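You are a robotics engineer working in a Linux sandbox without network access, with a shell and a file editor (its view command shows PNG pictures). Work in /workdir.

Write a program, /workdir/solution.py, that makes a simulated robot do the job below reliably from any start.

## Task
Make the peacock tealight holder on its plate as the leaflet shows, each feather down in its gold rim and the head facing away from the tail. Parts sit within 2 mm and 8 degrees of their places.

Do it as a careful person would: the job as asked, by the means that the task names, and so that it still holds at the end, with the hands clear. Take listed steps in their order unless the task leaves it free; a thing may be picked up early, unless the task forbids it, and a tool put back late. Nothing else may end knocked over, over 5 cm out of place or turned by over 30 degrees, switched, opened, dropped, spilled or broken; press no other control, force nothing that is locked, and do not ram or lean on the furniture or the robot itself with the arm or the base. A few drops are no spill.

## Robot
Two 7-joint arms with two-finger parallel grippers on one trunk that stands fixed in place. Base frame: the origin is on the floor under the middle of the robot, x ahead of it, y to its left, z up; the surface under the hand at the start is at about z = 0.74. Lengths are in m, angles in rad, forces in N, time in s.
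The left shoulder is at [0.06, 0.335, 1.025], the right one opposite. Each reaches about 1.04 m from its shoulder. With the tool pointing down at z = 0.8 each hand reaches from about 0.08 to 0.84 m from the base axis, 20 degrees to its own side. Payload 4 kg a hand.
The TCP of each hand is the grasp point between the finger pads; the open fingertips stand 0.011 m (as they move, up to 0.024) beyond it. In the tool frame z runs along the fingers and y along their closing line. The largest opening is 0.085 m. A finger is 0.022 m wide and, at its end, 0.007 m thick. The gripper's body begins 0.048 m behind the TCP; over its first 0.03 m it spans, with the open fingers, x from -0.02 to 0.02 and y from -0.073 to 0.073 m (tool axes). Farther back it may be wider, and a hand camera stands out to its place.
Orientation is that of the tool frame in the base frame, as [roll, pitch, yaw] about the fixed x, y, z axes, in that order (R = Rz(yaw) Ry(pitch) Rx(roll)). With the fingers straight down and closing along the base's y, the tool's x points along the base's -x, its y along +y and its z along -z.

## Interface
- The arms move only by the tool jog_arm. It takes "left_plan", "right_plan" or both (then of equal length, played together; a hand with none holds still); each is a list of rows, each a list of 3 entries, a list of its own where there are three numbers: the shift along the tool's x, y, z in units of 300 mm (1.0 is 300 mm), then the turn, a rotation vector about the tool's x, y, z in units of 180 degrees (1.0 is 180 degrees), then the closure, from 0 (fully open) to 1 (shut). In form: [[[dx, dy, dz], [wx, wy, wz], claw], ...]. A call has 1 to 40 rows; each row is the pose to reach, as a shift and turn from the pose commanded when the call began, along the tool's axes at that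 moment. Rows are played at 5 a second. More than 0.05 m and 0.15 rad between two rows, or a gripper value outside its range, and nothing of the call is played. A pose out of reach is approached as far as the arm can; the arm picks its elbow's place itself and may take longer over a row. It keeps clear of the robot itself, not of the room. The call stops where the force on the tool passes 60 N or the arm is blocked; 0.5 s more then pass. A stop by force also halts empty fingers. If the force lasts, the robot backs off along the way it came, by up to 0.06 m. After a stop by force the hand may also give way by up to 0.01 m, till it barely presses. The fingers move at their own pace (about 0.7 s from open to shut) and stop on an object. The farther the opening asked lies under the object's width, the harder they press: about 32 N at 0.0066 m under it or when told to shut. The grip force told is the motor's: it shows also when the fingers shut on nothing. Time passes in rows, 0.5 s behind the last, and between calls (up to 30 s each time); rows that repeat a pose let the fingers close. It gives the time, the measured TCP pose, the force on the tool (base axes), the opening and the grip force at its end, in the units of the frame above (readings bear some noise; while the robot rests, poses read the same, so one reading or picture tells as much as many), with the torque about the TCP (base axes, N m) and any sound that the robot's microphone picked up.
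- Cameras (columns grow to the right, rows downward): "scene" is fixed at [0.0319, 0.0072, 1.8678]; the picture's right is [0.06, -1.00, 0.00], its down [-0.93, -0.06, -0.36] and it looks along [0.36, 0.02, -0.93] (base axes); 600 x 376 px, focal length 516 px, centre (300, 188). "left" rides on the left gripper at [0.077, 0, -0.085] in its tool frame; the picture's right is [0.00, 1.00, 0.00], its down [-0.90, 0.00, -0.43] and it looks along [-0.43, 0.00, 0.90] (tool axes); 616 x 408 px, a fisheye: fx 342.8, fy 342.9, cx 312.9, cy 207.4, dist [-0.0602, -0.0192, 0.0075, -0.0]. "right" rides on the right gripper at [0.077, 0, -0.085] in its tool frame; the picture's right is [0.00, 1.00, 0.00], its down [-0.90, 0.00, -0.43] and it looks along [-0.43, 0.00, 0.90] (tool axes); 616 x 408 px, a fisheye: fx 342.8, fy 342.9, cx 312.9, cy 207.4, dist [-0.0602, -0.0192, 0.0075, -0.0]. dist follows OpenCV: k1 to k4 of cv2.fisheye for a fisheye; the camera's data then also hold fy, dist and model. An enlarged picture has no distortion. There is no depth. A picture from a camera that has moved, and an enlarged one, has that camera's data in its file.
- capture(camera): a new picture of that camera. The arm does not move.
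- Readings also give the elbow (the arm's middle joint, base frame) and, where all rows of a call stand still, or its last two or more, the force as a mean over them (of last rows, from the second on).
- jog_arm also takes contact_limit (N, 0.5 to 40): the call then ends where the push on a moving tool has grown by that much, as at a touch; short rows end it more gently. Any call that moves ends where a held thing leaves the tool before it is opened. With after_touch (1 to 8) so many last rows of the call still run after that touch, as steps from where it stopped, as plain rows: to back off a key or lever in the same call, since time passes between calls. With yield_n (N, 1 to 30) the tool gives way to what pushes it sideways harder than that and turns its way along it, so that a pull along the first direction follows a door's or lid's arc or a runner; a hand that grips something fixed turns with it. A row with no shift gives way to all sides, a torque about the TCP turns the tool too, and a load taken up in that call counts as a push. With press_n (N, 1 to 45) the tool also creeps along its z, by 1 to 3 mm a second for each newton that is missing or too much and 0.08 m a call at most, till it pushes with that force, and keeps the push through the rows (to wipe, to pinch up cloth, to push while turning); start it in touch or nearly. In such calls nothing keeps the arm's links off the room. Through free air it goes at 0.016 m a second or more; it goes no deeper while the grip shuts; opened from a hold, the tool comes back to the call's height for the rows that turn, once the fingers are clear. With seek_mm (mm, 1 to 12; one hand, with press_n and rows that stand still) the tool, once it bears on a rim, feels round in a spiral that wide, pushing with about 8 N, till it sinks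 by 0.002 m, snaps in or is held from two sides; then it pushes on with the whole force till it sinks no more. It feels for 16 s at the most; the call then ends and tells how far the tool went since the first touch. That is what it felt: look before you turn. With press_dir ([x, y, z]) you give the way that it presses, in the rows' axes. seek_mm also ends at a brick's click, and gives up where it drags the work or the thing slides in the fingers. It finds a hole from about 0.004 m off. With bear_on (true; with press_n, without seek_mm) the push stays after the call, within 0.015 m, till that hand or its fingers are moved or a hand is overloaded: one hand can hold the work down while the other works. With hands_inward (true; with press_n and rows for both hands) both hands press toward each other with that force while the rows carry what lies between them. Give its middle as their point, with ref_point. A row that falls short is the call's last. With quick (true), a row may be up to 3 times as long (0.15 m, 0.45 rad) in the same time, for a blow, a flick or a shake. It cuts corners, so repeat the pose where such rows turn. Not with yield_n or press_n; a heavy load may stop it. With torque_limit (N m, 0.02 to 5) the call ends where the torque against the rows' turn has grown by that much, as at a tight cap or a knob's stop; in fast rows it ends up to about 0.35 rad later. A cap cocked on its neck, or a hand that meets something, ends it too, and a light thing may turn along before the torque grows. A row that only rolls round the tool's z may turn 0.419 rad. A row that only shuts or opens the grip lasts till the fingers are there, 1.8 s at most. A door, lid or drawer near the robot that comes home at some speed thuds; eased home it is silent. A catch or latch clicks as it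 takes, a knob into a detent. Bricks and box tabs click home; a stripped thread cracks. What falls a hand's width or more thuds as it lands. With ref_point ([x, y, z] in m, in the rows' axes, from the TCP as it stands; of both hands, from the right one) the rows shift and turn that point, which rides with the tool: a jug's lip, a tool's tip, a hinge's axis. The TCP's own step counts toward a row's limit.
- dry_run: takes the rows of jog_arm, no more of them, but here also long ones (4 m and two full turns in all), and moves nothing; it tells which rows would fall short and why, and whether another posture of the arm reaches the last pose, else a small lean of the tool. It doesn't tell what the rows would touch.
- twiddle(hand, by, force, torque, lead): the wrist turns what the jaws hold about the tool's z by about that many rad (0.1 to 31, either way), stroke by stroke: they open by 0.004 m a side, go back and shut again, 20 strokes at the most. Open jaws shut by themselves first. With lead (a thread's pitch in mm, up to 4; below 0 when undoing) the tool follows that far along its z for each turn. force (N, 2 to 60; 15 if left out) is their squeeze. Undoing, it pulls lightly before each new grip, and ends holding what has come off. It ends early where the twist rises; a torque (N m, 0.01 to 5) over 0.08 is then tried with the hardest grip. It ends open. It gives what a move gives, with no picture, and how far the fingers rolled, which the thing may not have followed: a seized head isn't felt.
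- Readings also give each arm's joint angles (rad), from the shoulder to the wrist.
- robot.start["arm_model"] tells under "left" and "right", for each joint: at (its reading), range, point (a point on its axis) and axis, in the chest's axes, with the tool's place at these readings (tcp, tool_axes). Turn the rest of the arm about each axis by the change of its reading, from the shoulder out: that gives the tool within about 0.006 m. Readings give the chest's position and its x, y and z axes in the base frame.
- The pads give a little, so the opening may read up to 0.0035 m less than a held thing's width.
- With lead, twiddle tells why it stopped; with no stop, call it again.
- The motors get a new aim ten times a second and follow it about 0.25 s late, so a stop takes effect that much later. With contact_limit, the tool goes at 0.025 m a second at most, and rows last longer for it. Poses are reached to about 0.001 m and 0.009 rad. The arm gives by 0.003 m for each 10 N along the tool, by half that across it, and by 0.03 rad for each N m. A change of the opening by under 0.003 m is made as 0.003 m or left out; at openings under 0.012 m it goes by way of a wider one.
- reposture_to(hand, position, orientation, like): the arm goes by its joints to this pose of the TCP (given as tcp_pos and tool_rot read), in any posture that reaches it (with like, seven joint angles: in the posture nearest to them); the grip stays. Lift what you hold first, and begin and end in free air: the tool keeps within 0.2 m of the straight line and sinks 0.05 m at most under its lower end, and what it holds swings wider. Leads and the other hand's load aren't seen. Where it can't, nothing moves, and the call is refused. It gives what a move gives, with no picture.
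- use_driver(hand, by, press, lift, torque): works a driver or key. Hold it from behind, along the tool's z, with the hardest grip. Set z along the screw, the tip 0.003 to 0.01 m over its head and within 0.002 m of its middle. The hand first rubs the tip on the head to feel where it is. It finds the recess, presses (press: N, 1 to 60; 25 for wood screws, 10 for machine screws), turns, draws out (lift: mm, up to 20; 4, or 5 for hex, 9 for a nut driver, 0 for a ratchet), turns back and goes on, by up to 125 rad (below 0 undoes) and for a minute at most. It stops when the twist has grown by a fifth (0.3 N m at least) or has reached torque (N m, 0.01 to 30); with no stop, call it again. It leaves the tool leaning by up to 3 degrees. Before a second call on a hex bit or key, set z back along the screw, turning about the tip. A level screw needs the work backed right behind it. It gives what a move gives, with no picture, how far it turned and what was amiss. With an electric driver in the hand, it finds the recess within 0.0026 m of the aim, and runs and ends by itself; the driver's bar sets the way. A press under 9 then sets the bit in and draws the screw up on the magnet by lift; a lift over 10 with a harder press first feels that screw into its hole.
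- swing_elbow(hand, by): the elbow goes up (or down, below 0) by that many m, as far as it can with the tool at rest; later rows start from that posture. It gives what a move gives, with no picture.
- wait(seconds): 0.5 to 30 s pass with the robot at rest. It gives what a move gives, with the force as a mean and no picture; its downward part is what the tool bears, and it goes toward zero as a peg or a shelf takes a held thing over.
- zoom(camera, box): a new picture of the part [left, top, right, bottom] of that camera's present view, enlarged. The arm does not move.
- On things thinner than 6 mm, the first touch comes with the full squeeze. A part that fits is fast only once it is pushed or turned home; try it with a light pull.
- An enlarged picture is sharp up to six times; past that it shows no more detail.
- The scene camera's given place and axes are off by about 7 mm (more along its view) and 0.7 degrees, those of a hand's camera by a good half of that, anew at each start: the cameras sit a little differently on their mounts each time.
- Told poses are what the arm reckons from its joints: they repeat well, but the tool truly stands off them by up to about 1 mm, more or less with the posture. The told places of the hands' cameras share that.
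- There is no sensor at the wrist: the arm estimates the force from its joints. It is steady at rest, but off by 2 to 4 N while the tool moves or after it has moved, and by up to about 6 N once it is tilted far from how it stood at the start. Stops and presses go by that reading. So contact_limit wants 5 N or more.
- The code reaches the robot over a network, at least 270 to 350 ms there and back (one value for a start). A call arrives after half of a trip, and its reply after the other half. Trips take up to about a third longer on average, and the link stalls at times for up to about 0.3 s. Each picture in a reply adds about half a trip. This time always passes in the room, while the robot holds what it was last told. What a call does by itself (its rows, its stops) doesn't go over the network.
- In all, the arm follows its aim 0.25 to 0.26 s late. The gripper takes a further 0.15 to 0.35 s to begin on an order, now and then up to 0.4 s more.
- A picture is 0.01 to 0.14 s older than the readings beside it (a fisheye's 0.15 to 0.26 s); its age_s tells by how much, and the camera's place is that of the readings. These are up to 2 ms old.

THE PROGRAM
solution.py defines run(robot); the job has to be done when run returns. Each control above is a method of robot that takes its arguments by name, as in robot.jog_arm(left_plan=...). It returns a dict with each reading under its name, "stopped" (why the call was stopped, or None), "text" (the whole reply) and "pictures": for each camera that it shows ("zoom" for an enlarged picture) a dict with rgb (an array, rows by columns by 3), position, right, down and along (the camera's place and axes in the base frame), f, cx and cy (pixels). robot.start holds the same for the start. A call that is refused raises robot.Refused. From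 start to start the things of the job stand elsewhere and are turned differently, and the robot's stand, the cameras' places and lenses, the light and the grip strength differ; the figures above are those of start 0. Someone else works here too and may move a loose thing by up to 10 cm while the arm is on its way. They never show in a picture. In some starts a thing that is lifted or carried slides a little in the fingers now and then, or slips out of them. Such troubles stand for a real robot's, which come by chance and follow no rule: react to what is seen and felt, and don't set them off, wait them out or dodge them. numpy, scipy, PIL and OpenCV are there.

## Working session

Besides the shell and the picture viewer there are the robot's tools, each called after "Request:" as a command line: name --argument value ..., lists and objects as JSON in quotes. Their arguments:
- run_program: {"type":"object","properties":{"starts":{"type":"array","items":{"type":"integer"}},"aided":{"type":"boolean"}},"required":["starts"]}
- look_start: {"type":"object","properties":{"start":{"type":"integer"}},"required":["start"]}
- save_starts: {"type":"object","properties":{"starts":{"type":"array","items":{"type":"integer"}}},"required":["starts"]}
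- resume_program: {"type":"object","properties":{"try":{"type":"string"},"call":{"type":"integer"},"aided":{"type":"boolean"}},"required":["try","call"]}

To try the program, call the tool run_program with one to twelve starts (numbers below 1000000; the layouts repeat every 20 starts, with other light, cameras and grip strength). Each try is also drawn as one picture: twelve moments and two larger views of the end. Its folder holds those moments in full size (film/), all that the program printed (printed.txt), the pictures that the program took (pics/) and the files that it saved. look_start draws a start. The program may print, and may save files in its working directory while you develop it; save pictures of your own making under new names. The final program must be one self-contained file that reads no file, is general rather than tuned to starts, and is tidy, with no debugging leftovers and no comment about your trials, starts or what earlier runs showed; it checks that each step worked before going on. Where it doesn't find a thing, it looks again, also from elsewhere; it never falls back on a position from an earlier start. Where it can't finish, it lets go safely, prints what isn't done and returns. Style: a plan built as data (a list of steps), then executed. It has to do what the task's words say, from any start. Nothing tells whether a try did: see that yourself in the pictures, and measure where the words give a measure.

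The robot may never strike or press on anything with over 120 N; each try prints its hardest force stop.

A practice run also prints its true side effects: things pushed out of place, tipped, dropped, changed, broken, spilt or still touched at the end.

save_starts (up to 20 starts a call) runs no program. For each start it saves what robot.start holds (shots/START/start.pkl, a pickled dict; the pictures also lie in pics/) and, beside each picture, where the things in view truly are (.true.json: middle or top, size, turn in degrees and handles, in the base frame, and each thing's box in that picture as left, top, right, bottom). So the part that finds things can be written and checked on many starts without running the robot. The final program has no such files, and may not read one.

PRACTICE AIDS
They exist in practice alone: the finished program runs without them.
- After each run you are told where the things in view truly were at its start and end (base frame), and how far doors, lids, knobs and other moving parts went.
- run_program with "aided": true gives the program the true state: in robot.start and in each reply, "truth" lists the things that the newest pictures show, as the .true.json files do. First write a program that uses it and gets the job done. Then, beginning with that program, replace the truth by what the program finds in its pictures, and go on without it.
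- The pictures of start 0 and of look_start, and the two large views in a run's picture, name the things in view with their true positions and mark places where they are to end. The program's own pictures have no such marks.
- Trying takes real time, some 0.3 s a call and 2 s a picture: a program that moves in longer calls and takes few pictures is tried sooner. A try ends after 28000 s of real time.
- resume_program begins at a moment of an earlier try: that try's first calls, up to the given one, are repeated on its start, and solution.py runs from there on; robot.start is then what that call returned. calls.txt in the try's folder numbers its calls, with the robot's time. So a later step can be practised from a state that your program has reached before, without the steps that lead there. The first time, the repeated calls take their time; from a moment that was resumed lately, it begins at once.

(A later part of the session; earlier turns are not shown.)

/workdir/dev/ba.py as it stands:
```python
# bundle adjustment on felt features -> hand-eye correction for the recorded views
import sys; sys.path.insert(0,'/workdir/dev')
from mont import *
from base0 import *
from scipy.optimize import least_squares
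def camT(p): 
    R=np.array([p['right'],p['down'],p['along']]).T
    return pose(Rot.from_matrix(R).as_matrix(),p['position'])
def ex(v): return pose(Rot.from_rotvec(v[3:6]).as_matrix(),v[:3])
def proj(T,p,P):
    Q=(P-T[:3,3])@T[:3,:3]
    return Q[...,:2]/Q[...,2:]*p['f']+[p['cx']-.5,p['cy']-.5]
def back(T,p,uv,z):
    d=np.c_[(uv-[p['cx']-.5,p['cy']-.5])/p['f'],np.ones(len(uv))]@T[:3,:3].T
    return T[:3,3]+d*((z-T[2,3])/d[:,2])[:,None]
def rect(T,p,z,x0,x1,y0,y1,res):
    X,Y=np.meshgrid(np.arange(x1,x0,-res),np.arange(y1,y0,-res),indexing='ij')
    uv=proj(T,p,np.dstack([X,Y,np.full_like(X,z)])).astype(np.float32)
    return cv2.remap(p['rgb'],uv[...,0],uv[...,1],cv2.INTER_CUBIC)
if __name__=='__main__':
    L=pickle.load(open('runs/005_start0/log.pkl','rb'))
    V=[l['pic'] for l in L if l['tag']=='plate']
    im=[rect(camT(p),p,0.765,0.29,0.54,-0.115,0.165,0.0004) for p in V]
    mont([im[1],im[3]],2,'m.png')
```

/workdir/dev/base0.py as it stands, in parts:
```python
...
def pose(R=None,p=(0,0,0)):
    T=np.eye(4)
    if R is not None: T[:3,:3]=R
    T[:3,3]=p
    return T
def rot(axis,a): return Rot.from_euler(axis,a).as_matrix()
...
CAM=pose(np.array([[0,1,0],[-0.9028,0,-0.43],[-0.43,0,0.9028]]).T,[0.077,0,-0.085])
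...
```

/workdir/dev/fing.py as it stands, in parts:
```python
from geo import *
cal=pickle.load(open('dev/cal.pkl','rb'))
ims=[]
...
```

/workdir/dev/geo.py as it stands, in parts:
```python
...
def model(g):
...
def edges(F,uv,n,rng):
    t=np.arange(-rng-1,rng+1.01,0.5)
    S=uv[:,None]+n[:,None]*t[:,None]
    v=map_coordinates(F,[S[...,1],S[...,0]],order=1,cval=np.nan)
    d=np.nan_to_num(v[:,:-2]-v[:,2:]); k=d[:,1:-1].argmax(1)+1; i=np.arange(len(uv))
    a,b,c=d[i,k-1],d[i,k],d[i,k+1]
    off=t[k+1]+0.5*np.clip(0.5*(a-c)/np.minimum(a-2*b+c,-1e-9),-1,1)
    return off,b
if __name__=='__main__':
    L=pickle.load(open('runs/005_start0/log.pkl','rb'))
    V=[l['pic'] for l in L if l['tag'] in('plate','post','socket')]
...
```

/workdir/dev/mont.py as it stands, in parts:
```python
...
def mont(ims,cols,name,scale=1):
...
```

```bash
cd /workdir; cat > dev/chk2.py <<'E'
from geo import *
np.set_printoptions(suppress=True,linewidth=200)
W,X,g,dv=pickle.load(open('dev/cal.pkl','rb'))['runs/005_start0','right']
L=pickle.load(open('runs/008_start0/log.pkl','rb'))
print(L[-1]['keys'],L[-1]['keys2'],L[-1]['dry'])
P,N=model(g); Pw=P@W[:3,:3].T+W[:3,3]; Nw=N@W[:3,:3].T
ref=None
for l in L:
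    p=l['pic']; F=gaussian_filter(p['rgb'][...,1].astype(float)-0.6*p['rgb'][...,2],0.7)
    T=camT(p)@X
    for rng in(6,3,2):
        view=Pw-T[:3,3]; view/=np.linalg.norm(view,axis=1)[:,None]
        ok=(view*Nw).sum(1)>0.02
        uv=proj(T,p,Pw); tn=proj(T,p,Pw+1e-4*np.cross([0,0,1],Nw))-uv; n=np.c_[tn[:,1],-tn[:,0]]; n/=np.linalg.norm(n,axis=1)[:,None]
        n*=np.sign(((proj(T,p,Pw+1e-4*Nw)-uv)*n).sum(1))[:,None]
        off,s=edges(F,uv,n,rng); ok&=(s>8)&(uv>5).all(1)&(uv<610).all(1)
        o=(uv+n*off[:,None])[ok]
        r=least_squares(lambda x:((proj(T@ex(x),p,Pw[ok])-o)*n[ok]).sum(1),np.zeros(6),loss='soft_l1',f_scale=.4,x_scale='jac'); T=T@ex(r.x)
    Ts=[l['tcp'],camT(p)@np.linalg.inv(CAM),T@np.linalg.inv(X)@np.linalg.inv(CAM)]
    if ref is None: ref=Ts
    print(np.round(l['cmd'],1),*[np.round((np.linalg.inv(a)@b)[:3,3]*1000,1) for a,b in zip(ref,Ts)],l['q'][:4])
E
python3 dev/chk2.py
```

```text
['stopped', 'text', '1.43 times; it has an f, cx and cy of its own', 'pictures'] ['stopped', 'text', 'taken', 'pictures'] {'stopped': None, 'text': 'right hand would fall short: row 2 (row 2: joint 4, 6 at its end (1 is at the shoulder); short by 0.359 m and 0.576 rad; no clear posture reaches the last pose from here)', 'right hand would fall short': 'row 2 (row 2: joint 4, 6 at its end (1 is at the shoulder); short by 0.359 m and 0.576 rad; no clear posture reaches the last pose from here)', 'pictures': {}}
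[0. 0. 0.] [ 0.  0. -0.] [0. 0. 0.] [ 0.  0. -0.] [0.796, 0.682, 0.03, 1.585]
[0.3 0.  0. ] [-0.   0.   0.1] [ 0.  -0.   0.1] [ 0.  -0.   0.1] [0.796, 0.682, 0.03, 1.585]
[0.6 0.  0. ] [-0.   0.   0.1] [ 0.  -0.   0.1] [ 0.  -0.1  0.1] [0.796, 0.682, 0.03, 1.585]
[0.9 0.  0. ] [ 0.6 -0.6  0. ] [ 0.9 -0.5  0.1] [ 0.9 -0.5  0.1] [0.796, 0.682, 0.03, 1.587]
[1.2 0.  0. ] [ 0.6 -0.4  0. ] [ 0.9 -0.5  0.2] [ 0.8 -0.5  0.1] [0.796, 0.682, 0.03, 1.587]
[0.9 0.  0. ] [ 0.6 -0.4 -0.1] [ 0.9 -0.5  0.2] [ 0.8 -0.5  0.1] [0.796, 0.682, 0.03, 1.587]
[0.6 0.  0. ] [-0.2 -0.1  0. ] [ 0.1 -0.1  0.3] [-0.1  0.   0. ] [0.796, 0.682, 0.03, 1.583]
[0.3 0.  0. ] [-0.2 -0.1  0. ] [ 0.  -0.1  0.3] [ 0. -0.  0.] [0.796, 0.682, 0.03, 1.585]
[-0.  0.  0.] [-0.2 -0.1  0. ] [ 0.1 -0.1  0.3] [ 0.  -0.   0.1] [0.796, 0.682, 0.03, 1.585]
[-0.3  0.   0. ] [-0.7 -1.   0. ] [-0.5 -0.6  0.3] [-0.5 -0.9  0.1] [0.794, 0.682, 0.03, 1.587]
[-0.3  0.3  0. ] [-0.8  0.1  0.3] [-0.6 -0.1  0.1] [-0.7 -0.   0.2] [0.794, 0.684, 0.03, 1.581]
[-0.3  0.6  0. ] [-0.9  0.  -0.1] [-0.5 -0.   0.1] [-0.7  0.  -0.1] [0.794, 0.684, 0.03, 1.583]
[-0.3  0.9  0. ] [-0.9  0.  -0.1] [-0.5 -0.   0.1] [-0.7  0.  -0.2] [0.794, 0.684, 0.03, 1.583]
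[-0.3  1.2  0. ] [-0.3  0.9 -0.3] [-0.2  0.9  0.2] [-0.2  1.  -0.1] [0.796, 0.684, 0.03, 1.58]
[-0.3  0.9  0. ] [-0.4  0.8 -0.3] [-0.2  0.9  0.1] [-0.2  0.9 -0.2] [0.794, 0.684, 0.03, 1.58]
[-0.3  0.6  0. ] [-0.8  0.1 -0.2] [-0.5  0.2 -0. ] [-0.8 -0.  -0.2] [0.792, 0.684, 0.03, 1.583]
[-0.3  0.3  0. ] [-0.7  0.2 -0.2] [-0.5  0.2  0.1] [-0.7  0.  -0.1] [0.792, 0.684, 0.03, 1.583]
[-0.3 -0.   0. ] [-0.8  0.2 -0.2] [-0.5  0.2  0.1] [-0.7  0.  -0.1] [0.792, 0.684, 0.03, 1.583]
[-0.3 -0.3  0. ] [-0.8  0.2 -0.2] [-0.5  0.2  0.1] [-0.7  0.  -0.2] [0.792, 0.684, 0.03, 1.583]
[-0.3 -0.3 10. ] [-0.3 -0.6  9.9] [ 0.  -0.7 10. ] [ 0.  -0.7  9.9] [0.792, 0.698, 0.026, 1.593]
[-0.3 -0.3 10. ] [-0.4 -0.4  9.6] [-0.1 -0.6  9.9] [-0.1 -0.6  9.7] [0.792, 0.696, 0.026, 1.595]
[-0.3 -0.3 12. ] [-0.3 -0.3 11.7] [ 0.  -0.5 12.1] [-0.1 -0.6 11.8] [0.792, 0.7, 0.026, 1.597]
[-0.3 -0.3 14. ] [-0.1 -0.7 13.8] [-0.  -0.5 14. ] [-0.1 -0.6 13.7] [0.792, 0.703, 0.026, 1.597]
[-0.3 -0.3 10. ] [-1.  -0.8 10. ] [-1.  -0.6 10. ] [-0.9 -0.7  9.9] [0.791, 0.698, 0.024, 1.593]
[-0.3 -0.3 14. ] [-0.8 -0.3 14.1] [-0.8 -0.6 14. ] [-0.8 -0.5 14. ] [0.789, 0.705, 0.024, 1.597]
[-0.3 -0.3 -6. ] [-0.8 -0.6 -5.6] [-1.2 -1.1 -5.8] [-1.1 -1.  -5.8] [0.787, 0.672, 0.019, 1.583]
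[-0.3 -0.3 14. ] [-0.4 -0.5 13.5] [-0.4 -0.4 14. ] [-0.4 -0.4 13.8] [0.785, 0.702, 0.016, 1.6]
```

```bash
mkdir -p /workdir/src; cd /workdir; cat > dev/pg.py <<'E'
# part geometry from the multi-view close-ups
from geo import *
np.set_printoptions(suppress=True,linewidth=200,precision=2)
W,X,g,dv=pickle.load(open('dev/cal.pkl','rb'))['runs/005_start0','right']
L=[l for l in pickle.load(open('runs/005_start0/log.pkl','rb')) if l['tag'] in('green','teal','side')]+pickle.load(open('runs/006_start0/log.pkl','rb'))
def circ(r,z,n=48,x=0): 
    a=np.arange(n)*2*np.pi/n; return np.c_[x+r*np.cos(a),r*np.sin(a),np.full(n,z)]
def feather(g):
    R,r,d,H,c1,c2=g
    return [np.vstack([circ(a-e,z,48,x) for a,x in((R,0),(r,d)) for e,z in((c1,0),(0,c1),(0,H-c2),(c2,H))])]
def ring(g):
    Ro,Ri,H,c1,c2,c3=g; n=48
    C=np.stack([circ(r,z,n) for r,z in((Ro-c1,0),(Ro,c2),(Ro,H-c2),(Ro-c1,H),(Ri+c3,H),(Ri,H-c3),(Ri,c3),(Ri+c3,0))],1)
    return [np.vstack([C[i],C[(i+1)%n]]) for i in range(n)]
def cyl(g): return [np.vstack([circ(g[0],0,64),circ(g[0],g[1],64)])]
def disc(g): return [circ(g[0],0,64)]
def head(g):
    g=np.reshape(g,(-1,4)); a=np.arange(20)*np.pi/10; C=[]
    for x,z,r,t in g:
        t=t*100
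        C.append(np.c_[x+r*np.cos(a)*np.cos(t),r*np.sin(a),z-r*np.cos(a)*np.sin(t)])
    return [np.vstack(C[i:i+2]) for i in range(len(C)-1)]
def sil(pieces,T,p,step=4):
    out=[];M=np.zeros((616,616),np.uint8);base=0
    for P in pieces:
        uv=proj(T,p,P); h=cv2.convexHull(uv.astype(np.float32),returnPoints=False).ravel()
        cv2.fillConvexPoly(M,np.round(uv[h]*16).astype(np.int32),1,shift=4)
        e=uv[np.roll(h,-1)]-uv[h]; l=np.linalg.norm(e,axis=1); cs=np.r_[0,np.cumsum(l)]
        s=np.arange(step/2,cs[-1],step); k=np.searchsorted(cs,s,'right')-1; f=(s-cs[k])/l[k]
        n=np.c_[e[k,1],-e[k,0]]/l[k,None]; q=uv[h[k]]+e[k]*f[:,None]
        n*=np.sign(((q-uv.mean(0))*n).sum(1))[:,None]
        out.append(np.c_[base+h[k],base+np.roll(h,-1)[k],f,q,n]); base+=len(P)
    o=np.vstack(out); t=np.clip(np.round(o[:,3:5]+2*o[:,5:7]).astype(int),0,615); o=o[M[t[:,1],t[:,0]]==0]
    return o[:,0].astype(int),o[:,1].astype(int),o[:,2:3],o[:,3:5],o[:,5:7]
def like(rgb,kind):
    r,g,b=np.log(gaussian_filter(rgb.astype(float),(1,1,0))+12).transpose(2,0,1)
    return {'green':g-np.maximum(r,b),'teal':np.minimum(g,b)-r,'side':b-r,'head':b-r,'purple':b-g,'gold':g-b,'cup':g-b,'light':b}[kind]*100
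def fit(tag,fn,g0,T0,fixed=1.,kind=None,sel=None):
    V=[l['pic'] for l in L if l['tag']==tag]
    if sel: V=[V[i] for i in sel]
    Ts=[camT(p)@X for p in V]; F=[like(p['rgb'],kind or tag) for p in V]
    G=[gaussian_filter(p['rgb'].astype(float),(.8,.8,0)) for p in V]
    g0=np.array(g0,float).ravel()*1e-3; ng=len(g0); x=np.r_[np.zeros(6),g0,np.zeros(6*len(V))]
    for rng,free in((40,0),(25,0),(15,0),(15,1),(10,1),(6,1),(4,1),(3,2),(2,2)):
        Tp=T0@ex(x[:6]); pcs=fn(x[6:6+ng]); dv=x[6+ng:].reshape(-1,6); obs=[]
        for j,p in enumerate(V):
            i0,i1,f,uv,n=sil(pcs,np.linalg.inv(Tp)@Ts[j]@ex(dv[j]),p)
            off,s=edges(F[j],uv,n,rng)
            if free==2:
                sg=[map_coordinates(G[j][...,c],(uv-3*n)[:,::-1].T,order=1)-map_coordinates(G[j][...,c],(uv+3*n)[:,::-1].T,order=1) for c in range(3)]
                sg=np.array(sg).T; sg/=np.linalg.norm(sg,axis=1)[:,None]+1e-9
                t=np.arange(-rng-1,rng+1.01,.5); S=uv[:,None]+n[:,None]*t[:,None]
                v=sum(map_coordinates(G[j][...,c],[S[...,1],S[...,0]],order=1)*sg[:,c,None] for c in range(3))
                d=v[:,:-2]-v[:,2:]; k=d[:,1:-1].argmax(1)+1; i=np.arange(len(uv)); a,b,c=d[i,k-1],d[i,k],d[i,k+1]
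                off=t[k+1]+0.5*np.clip(0.5*(a-c)/np.minimum(a-2*b+c,-1e-9),-1,1)
            ok=s>2
            obs.append((i0[ok],i1[ok],f[ok],(uv+n*off[:,None])[ok],n[ok]))
        def res(x):
            P=np.vstack(fn(x[6:6+ng])); Tp=np.linalg.inv(T0@ex(x[:6])); dv=x[6+ng:].reshape(-1,6)
            r=[((proj(Tp@Ts[j]@ex(dv[j]),p,P[o[0]]*(1-o[2])+P[o[1]]*o[2])-o[3])*o[4]).sum(1) for j,(p,o) in enumerate(zip(V,obs))]
            return np.concatenate(r+[(dv/[3e-4,3e-4,3e-4,1e-3,1e-3,1e-3]).ravel()*(0.5 if free else 2),(x[6:6+ng]-g0)*(300*np.ravel(fixed) if free else 1e5),x[3:6]*5])
        r=least_squares(res,x,loss='soft_l1',f_scale=0.7 if free else 3,x_scale='jac',max_nfev=8); x=r.x
    Tp=T0@ex(x[:6])
    print(tag,'res %.2f'%np.median(np.abs(r.fun)),'pos',Tp[:3,3]*1000,'rpy',np.degrees(Rot.from_matrix(Tp[:3,:3]).as_euler('xyz')),'\n   g',x[6:6+ng]*1000)
    return Tp,x[6:6+ng],[np.linalg.inv(Tp)@Ts[j]@ex(d) for j,d in enumerate(x[6+ng:].reshape(-1,6))],V
def at(c,yaw,off=0,z=0): return pose(rot('z',np.radians(yaw)),[c[0],c[1],z])@pose(None,[off,0,0])
if __name__=='__main__':
    R={}
    R['green']=fit('green',feather,[8,2.5,13,10.5,1,1],at([.255,.125],180-32,-0.0037,.751))
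    R['teal']=fit('teal',feather,[12,2.5,21,10.5,1,1],at([.459,.187],180-48,-0.0057,.751))
    R['purple']=fit('purple',ring,[30.5,26.5,10,1.5,3,1],at([.254,-.163],0,0,.751))
    R['gold']=fit('gold',ring,[30.5,26.5,10,1.5,3,1],at([.373,-.188],0,0,.751))
    R['cup']=fit('cup',cyl,[22.5,21],pose(rot('y',-0.38),[.235,-.047,.757])@pose(None,[0,0,-.0105]))
    R['light']=fit('light',disc,[19],at([.533,-.16],0,0,.766))
    pickle.dump(R,open('dev/parts.pkl','wb'))
E
time python3 dev/pg.py
```

```text
green res 0.17 pos [257.78 122.65 751.58] rpy [ -0.33  -1.63 148.01] 
   g [ 7.97  2.48 12.91 10.72  0.78  0.78]
teal res 0.15 pos [462.84 181.7  751.16] rpy [  0.    -1.23 131.81] 
   g [11.95  2.53 20.84 10.74  0.76  0.76]
purple res 0.20 pos [ 254.58 -163.76  751.6 ] rpy [-0.03  0.08  0.02] 
   g [30.88 29.17  8.68  0.35  1.72 -2.28]
gold res 0.24 pos [ 373.33 -188.68  750.83] rpy [0.02 0.03 0.06] 
   g [30.85 26.95  9.64  0.59  1.5   0.31]
cup res 0.43 pos [246.54 -46.3  754.53] rpy [ -2.57 -21.8    6.53] 
   g [20.48 16.93]
light res 0.18 pos [ 533.74 -160.69  766.62] rpy [-0.28  0.13  0.17] 
   g [18.8]
real	0m6.261s
user	0m11.220s
sys	0m0.294s
```

```bash
cd /workdir; cat > dev/pg2.py <<'E'
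from pg import *
g0=[[0,11,8,0],[0,21,10.5,0],[0,30,9.5,0],[-2,44,6,-1.5],[-4,57,5.2,0],[-2.5,66,5,6],[3,69,5,15],[8.5,67,3.2,19]]
Tp,g,Ts,V=fit('head',head,g0,at([.405,-.3625],-89,0,.74),fixed=np.array([[30,1,1,30],[30,1,1,30],[1,1,1,3]]+[[1,1,1,1]]*5))
print(g.reshape(-1,4)*1000)
ims=[]
for T,p in zip(Ts,V):
    im=(255*(p['rgb']/255.)**0.6).astype(np.uint8)
    for u in sil(head(g),T,p,3)[3]: im[int(round(u[1])),int(round(u[0]))]=(255,0,0)
    B=np.array([[x,y,z] for x in(-.006,.006) for y in(-.004,.004) for z in(0,.011)])
    for u in proj(T,p,B): cv2.circle(im,(int(round(u[0])),int(round(u[1]))),2,(0,255,0),-1)
    ims.append(im[100:600,190:430])
mont([ims[i] for i in(0,1,2,4,5,6)],6,'m.png',1.0)
pickle.dump((Tp,g,Ts,V),open('dev/head.pkl','wb'))
E
python3 dev/pg2.py
```

```text
head res 0.18 pos [ 405.71 -360.8   740.48] rpy [ -0.03   3.43 -88.94] 
   g [-0.02 12.65  9.02  0.31  0.04 23.89 10.98 -0.35 -1.39 32.28  9.32 -2.53 -5.1  44.32  6.21 -2.03 -6.74 55.08  5.66  0.66 -4.3  64.27  5.73  6.41  1.73 67.66  4.69 14.    5.65 65.82  3.72 21.83]
[[-0.02 12.65  9.02  0.31]
 [ 0.04 23.89 10.98 -0.35]
 [-1.39 32.28  9.32 -2.53]
 [-5.1  44.32  6.21 -2.03]
 [-6.74 55.08  5.66  0.66]
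 [-4.3  64.27  5.73  6.41]
 [ 1.73 67.66  4.69 14.  ]
 [ 5.65 65.82  3.72 21.83]]
```

View /workdir/pics/m.png

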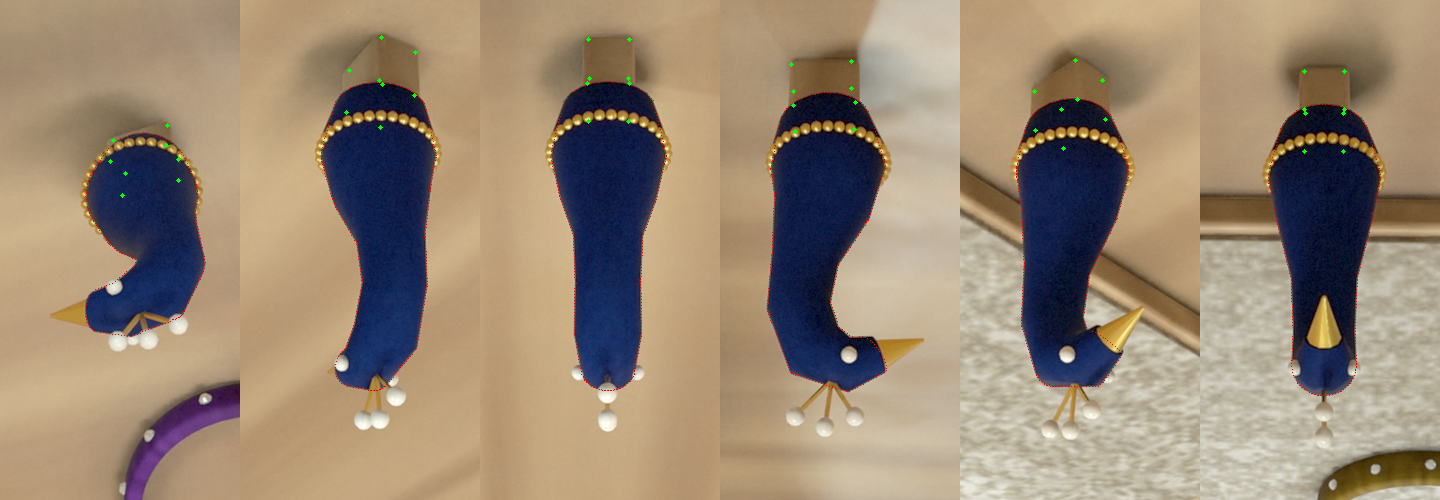

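```bash
cd /workdir; cat > dev/pg3.py <<'E'
from pg import *
Tp,g,Ts,V=pickle.load(open('dev/head.pkl','rb'))
U=at(Tp[:2,3],-88.94,0,.7403); D=np.linalg.inv(U)@Tp
Ts=[D@T for T in Ts]
G=g.reshape(-1,4).copy(); c=np.c_[G[:,0],0*G[:,0],G[:,1]]@D[:3,:3].T+D[:3,3]; G[:,0]=c[:,0];G[:,1]=c[:,2];G[:,3]+=np.radians(3.43)/100
def box(x): return [np.array([[x[0]+a*x[1],b*x[2],z] for a in(-1,1) for b in(-1,1) for z in(x[3],.011)])]
x=np.array([.0005,.0065,.0045,0])
for rng in(5,3,2):
    obs=[]
    for T,p in zip(Ts,V):
        i0,i1,f,uv,n=sil(box(x),T,p,2)
        F=like(p['rgb'],'head'); S=gaussian_filter(p['rgb'].astype(float).sum(2),.8)
        ok=map_coordinates(F,uv[:,::-1].T,order=1)<0
        ok&=map_coordinates(F,(uv-8*n)[:,::-1].T,order=1)<0
        o1,s1=edges(S,uv,n,rng); o2,s2=edges(-S,uv,n,rng); off=np.where(s1>s2,o1,o2); ok&=np.maximum(s1,s2)>12
        obs.append((i0[ok],i1[ok],f[ok],(uv+n*off[:,None])[ok],n[ok]))
    def res(x):
        P=box(x)[0]
        return np.concatenate([((proj(T,p,P[o[0]]*(1-o[2])+P[o[1]]*o[2])-o[3])*o[4]).sum(1) for T,p,o in zip(Ts,V,obs)])
    r=least_squares(res,x,loss='soft_l1',f_scale=.5,x_scale='jac'); x=r.x
    print(x*1000,np.median(np.abs(r.fun)),len(r.fun))
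G[:,0]-=x[0]; G[:,1]-=x[3]
print(np.c_[G[:,:3]*1000,np.degrees(G[:,3]*100)])
# white beads
from itertools import product
cand=[]
for T,p in zip(Ts,V):
    m=((p['rgb'].min(2)>125)&(p['rgb'][...,2]>0.8*p['rgb'][...,0])).astype(np.uint8)
    m=cv2.morphologyEx(m,cv2.MORPH_OPEN,np.ones((5,5)))
    n,lab,st,ce=cv2.connectedComponentsWithStats(m); cand.append(ce[(st[:,4]>80)&(st[:,4]<450)])
for P0 in([-2,0,77.5],[3,0,79],[8,0,77.5],[6,5.5,68],[6,-5.5,68]):
    P=np.array(P0)*1e-3
    for k in range(3):
        def res(P): return np.concatenate([(lambda d:d[np.linalg.norm(d,axis=1).argmin()])(c-proj(T,p,P)) for T,p,c in zip(Ts,V,cand) if len(c)])
        r=least_squares(res,P,loss='cauchy',f_scale=4/(k+1),x_scale=1e-3); P=r.x
    print('bead',(P-[x[0],0,x[3]])*1000,np.median(np.abs(r.fun)))
# fingertip extension against opening
L5=[l for l in pickle.load(open('runs/005_start0/log.pkl','rb')) if l['tag']=='fingers']
def fingers(q,w):
    xf,dy,zt,xn,yo=q; P=[];N=[];t=np.linspace(0,1,12)[:,None]
    for s in(1,-1):
        y=s*(w/2+dy)
        P+=[[xf,y,zt-.005]*(1-t)+[xf,y,zt-.033]*t,[-.007,y,zt]*(1-t)+[.007,y,zt]*t,[xn,y+s*.002,zt-.0012]*(1-t)+[xn,y+s*.006,zt-.0012]*t]
        N+=[np.tile([0,0,1.],(12,1)),np.tile([1.,0,0],(12,1)),np.tile([0,1.,0],(12,1))]
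    return np.vstack(P),np.vstack(N)
def ffit(l,X,q,free):
    p=l['pic']; T=CAM@X; F=gaussian_filter(np.log(p['rgb'].max(2).astype(float)+30),.7)*100; q=np.array(q,float)
    for rng in(8,4,2):
        P,Tn=fingers(q,l['width']); uv=proj(T,p,P); t=proj(T,p,P+1e-4*Tn)-uv; n=np.c_[t[:,1],-t[:,0]]; n/=np.linalg.norm(n,axis=1)[:,None]
        mid=np.vstack([np.tile(proj(T,p,np.array([0,s*(l['width']/2+.004),q[2]-.015])),(36,1)) for s in(1,-1)])
        n*=np.sign(((uv-mid)*n).sum(1))[:,None]
        off,s=edges(-(F if rng>2 else gaussian_filter(p['rgb'].astype(float).mean(2),.7)),uv,n,rng); o=uv+n*off[:,None]
        def res(z):
            qq=q.copy(); qq[free]=z
            return ((proj(T,p,fingers(qq,l['width'])[0])-o)*n).sum(1)
        r=least_squares(res,q[free],loss='soft_l1',f_scale=.3,x_scale=1e-3); q[free]=r.x
    return q*1000,round(np.median(np.abs(r.fun)),2)
for (run,h),(W,X,g,dv) in pickle.load(open('dev/cal.pkl','rb')).items():
    l=[l for l in pickle.load(open(run+'/log.pkl','rb')) if l['tag']=='fingers' and l['hand']==h][-1]
    print(run,h,l['width'],*ffit(l,X,[-.011,0,.011,.011,.007],[0,1,2,3]))
X=pickle.load(open('dev/cal.pkl','rb'))['runs/005_start0','right'][1]
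for l in L5:
    w=l['width']; zt=.011+np.sqrt(.05715**2-(.037-(.0853-w)/2)**2)-np.sqrt(.05715**2-.037**2)
    print(w,round(zt*1000,2),*ffit(l,X,[-.011,0,zt,.011,.007],[1,2]))
E
python3 dev/pg3.py
```

```text
[ 0.65  6.82  4.58 -0.53] 1.0170490622027701 567
[ 0.67  6.82  4.61 -0.53] 0.9362957614695971 583
[ 0.67  6.83  4.61 -0.58] 0.7996359915071461 557
[[  0.06  13.39   9.02   5.23]
 [  0.8   24.61  10.98   1.43]
 [ -0.13  33.07   9.32 -11.07]
 [ -3.11  45.31   6.21  -8.17]
 [ -4.1   56.14   5.66   7.2 ]
 [ -1.12  65.18   5.73  40.15]
 [  5.1   68.2    4.69  83.64]
 [  8.9   66.13   3.72 128.52]]
bead [-4.35 -0.17 78.72] 0.4158739405270069
bead [ 0.64 -0.16 80.81] 1.0061249204429998
bead [ 5.73 -0.2  78.71] 2.808458816400048
bead [ 0.97  3.7  75.71] 17.02503217645858
bead [ 4.76 -5.17 69.69] 0.6700698776566014
runs/005_start0 right 0.0853 [-17.02   2.69  18.09   4.43   7.  ] 0.3
runs/007_start42 right 0.0851 [-17.12   2.98  17.8    4.69   7.  ] 0.18
runs/007_start42 left 0.0851 [-11.35   0.33  11.73   9.18   7.  ] 0.15
runs/007_start63 right 0.0851 [-16.68   2.85  17.75   5.12   7.  ] 0.19
runs/007_start63 left 0.0851 [-16.44   2.41  19.29   4.89   7.  ] 0.12
runs/007_start36 right 0.0852 [-18.76   3.55  19.53   3.26   7.  ] 0.13
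0.0683 16.98 [-11.    -0.27  16.46  11.     7.  ] 0.47
0.0513 20.98 [-11.    -0.2   20.32  11.     7.  ] 0.81
0.0343 23.43 [-11.    -0.04  23.72  11.     7.  ] 0.59
0.0173 24.52 [-11.    -0.08  23.07  11.     7.  ] 0.68
0.0 24.31 [-11.    -1.08  22.44  11.     7.  ] 1.24
0.0853 11.0 [-11.    -0.4   10.65  11.     7.  ] 0.88
```

```bash
cd /workdir; ls; ls dev runs; cat dev/base0.py
```

```text
dev
ov.py
pics
runs
shots
solution.py
src
start0
dev:
ba.py
base0.py
cal.pkl
cal0.pkl
chk.py
chk2.py
fing.py
geo.py
geo2.py
geo3.py
head.pkl
mont.py
parts.pkl
pg.py
pg2.py
pg3.py

runs:
002_start1
003_start0
004_start0
005_start0
006_start0
007_start21
007_start36
007_start42
007_start63
008_start0
import numpy as np, pickle, cv2
from scipy.spatial.transform import Rotation as Rot
def pose(R=None,p=(0,0,0)):
    T=np.eye(4)
    if R is not None: T[:3,:3]=R
    T[:3,3]=p
    return T
def rot(axis,a): return Rot.from_euler(axis,a).as_matrix()
DOWN=np.diag([-1.,1,-1])
def down(p,yaw=0,pitch=0,roll=0): return pose(rot('z',yaw)@DOWN@rot('y',pitch)@rot('x',roll),p)
class R:
    def __init__(s,robot):
        s.robot=robot; s.r=robot.start; s.claw={'left':0,'right':0}; s.log=[]
    def tcp(s,h): return pose(Rot.from_euler('xyz',s.r[h+'_tool_rot']).as_matrix(),s.r[h+'_tcp_pos'])
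    def go(s,h,T,claw=None,hold=0,step=0.04,**kw):
        if claw is not None: s.claw[h]=claw
        D=np.linalg.inv(s.tcp(h))@T
        w=Rot.from_matrix(D[:3,:3]).as_rotvec(); d=D[:3,3]
        n=int(max(1,np.ceil(np.linalg.norm(d)/step),np.ceil(np.linalg.norm(w)/0.14)))
        rows=[[list(d*k/n/0.3),list(w*k/n/np.pi),s.claw[h]] for k in list(range(1,n+1))+[n]*hold]
        s.r=s.robot.jog_arm(**{h+'_plan':rows},**kw)
        E=np.linalg.inv(T)@s.tcp(h)
        print('go',h,np.round(T[:3,3],4),'err',np.round(E[:3,3]*1000,1),np.round(Rot.from_matrix(E[:3,:3]).as_rotvec(),3),s.r['stopped'],'q',s.r[h+'_joint angles'],'F',s.r[h+'_wrist_force'],'w',s.r[h+'_gripper_width'],s.r['time'])
    def shot(s,h,box=None,tag=''):
        r=s.robot.capture(camera=h) if box is None else s.robot.zoom(camera=h,box=box)
        p=r['pictures'][h if box is None else 'zoom']
        s.log.append(dict(tag=tag,hand=h,box=box,pic=p,tcp=s.tcp(h),truth=r.get('truth'),width=s.r[h+'_gripper_width'],q=s.r[h+'_joint angles']))
        return p
    def save(s,name='log.pkl'): pickle.dump(s.log,open(name,'wb'))
CAM=pose(np.array([[0,1,0],[-0.9028,0,-0.43],[-0.43,0,0.9028]]).T,[0.077,0,-0.085])
def fish(Pc):
    r=np.hypot(Pc[0],Pc[1]); th=np.arctan2(r,Pc[2]); k=[-0.0602,-0.0192,0.0075]
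    td=th*(1+k[0]*th**2+k[1]*th**4+k[2]*th**6)
    return np.array([312.9,207.4])+342.8*td*Pc[:2]/max(r,1e-9)
def zoom_on(s,h,P,rad,tag=''):
    Pc=(np.linalg.inv(s.tcp(h)@CAM)@np.r_[P,1])[:3]
    u=fish(Pc); a=342.8*rad/np.linalg.norm(Pc)
    b=[int(max(0,u[0]-a)),int(max(0,u[1]-a)),int(min(616,u[0]+a)),int(min(408,u[1]+a))]
    return s.shot(h,b,tag)
def view(P,dist,yaw,pitch=0,ang=0.3):
    T=down([0,0,0],yaw,pitch)
    local=CAM[:3,3]+dist*np.array([-np.sin(ang),0,np.cos(ang)])
    T[:3,3]=np.array(P)-T[:3,:3]@local
    return T
class Kin:
    def __init__(s,start,h):
        m=start['arm_model'][h]
        C=np.array(start['chest axes']).T; c=np.array(start['chest position'])
        s.at=np.array(m['at']); s.lim=np.array(m['range'])
        s.pt=np.array(m['point'])@C.T+c; s.ax=np.array(m['axis'])@C.T
        s.ax/=np.linalg.norm(s.ax,axis=1)[:,None]
        s.T0=pose(Rot.from_matrix(C@np.array(m['tool_axes']).T).as_matrix(),C@m['tcp']+c)
        s.h=h
    def fk(s,q):
        T=np.eye(4); P=[];A=[]
        for i in range(7):
            P.append(T[:3,:3]@s.pt[i]+T[:3,3]); A.append(T[:3,:3]@s.ax[i])
            Rm=cv2.Rodrigues(s.ax[i]*(q[i]-s.at[i]))[0]
            T=T@pose(Rm,s.pt[i]-Rm@s.pt[i])
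        T=T@s.T0; P=np.array(P);A=np.array(A)
        return T,np.vstack([np.cross(A,T[:3,3]-P).T,A.T]),P
    def ik(s,T,q3=0.):
        sg=1 if s.h=='right' else -1
        d=T[:3,3]-s.pt[1]
        q=np.array([sg*np.arctan2(d[1],d[0]),0.6,q3,1.5,0,1.1,0.])
        Tq=s.fk(q)[0]; D=Tq[:3,:3].T@T[:3,:3]
        q[6]=np.arctan2(D[1,0],D[0,0])*np.sign(s.fk(q)[1][3:,6]@Tq[:3,2])
        for it in range(60):
            Tq,J,P=s.fk(q)
            e=np.r_[T[:3,3]-Tq[:3,3],cv2.Rodrigues(T[:3,:3]@Tq[:3,:3].T)[0].ravel()]
            if np.linalg.norm(e)<1e-5: break
            J[:,2]=0
            dq=J.T@np.linalg.solve(J@J.T+1e-4*np.eye(6),e)
            q+=dq*min(1,0.3/np.abs(dq).max())
        q=(q+np.pi)%(2*np.pi)-np.pi
        return q,np.linalg.norm(e)
def hop(s,h,T):
    k=Kin(s.robot.start,h)
    best=None
    for q3 in (0,0.3,-0.3,0.6,-0.6):
        q,e=k.ik(T,q3)
        m=np.minimum(q-k.lim[:,0],k.lim[:,1]-q).min()
        if e<1e-3 and m>0.1: best=q;break
    if best is None: print('no ik',q,e); return False
    t0=s.r['time']
    try:
        s.r=s.robot.reposture_to(hand=h,position=list(T[:3,3]),orientation=list(Rot.from_matrix(T[:3,:3]).as_euler('xyz')),like=list(best))
    except s.robot.Refused as ex:
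        print('refused',ex); return False
    E=np.linalg.inv(T)@s.tcp(h)
    print('hop',np.round(T[:3,3],3),'err',np.round(E[:3,3]*1000,1),np.round(Rot.from_matrix(E[:3,:3]).as_rotvec(),3),s.r['stopped'],'dq',np.round(np.array(s.r[h+'_joint angles'])-best,2),np.round(best,2),round(s.r['time']-t0,1))
    return True
```

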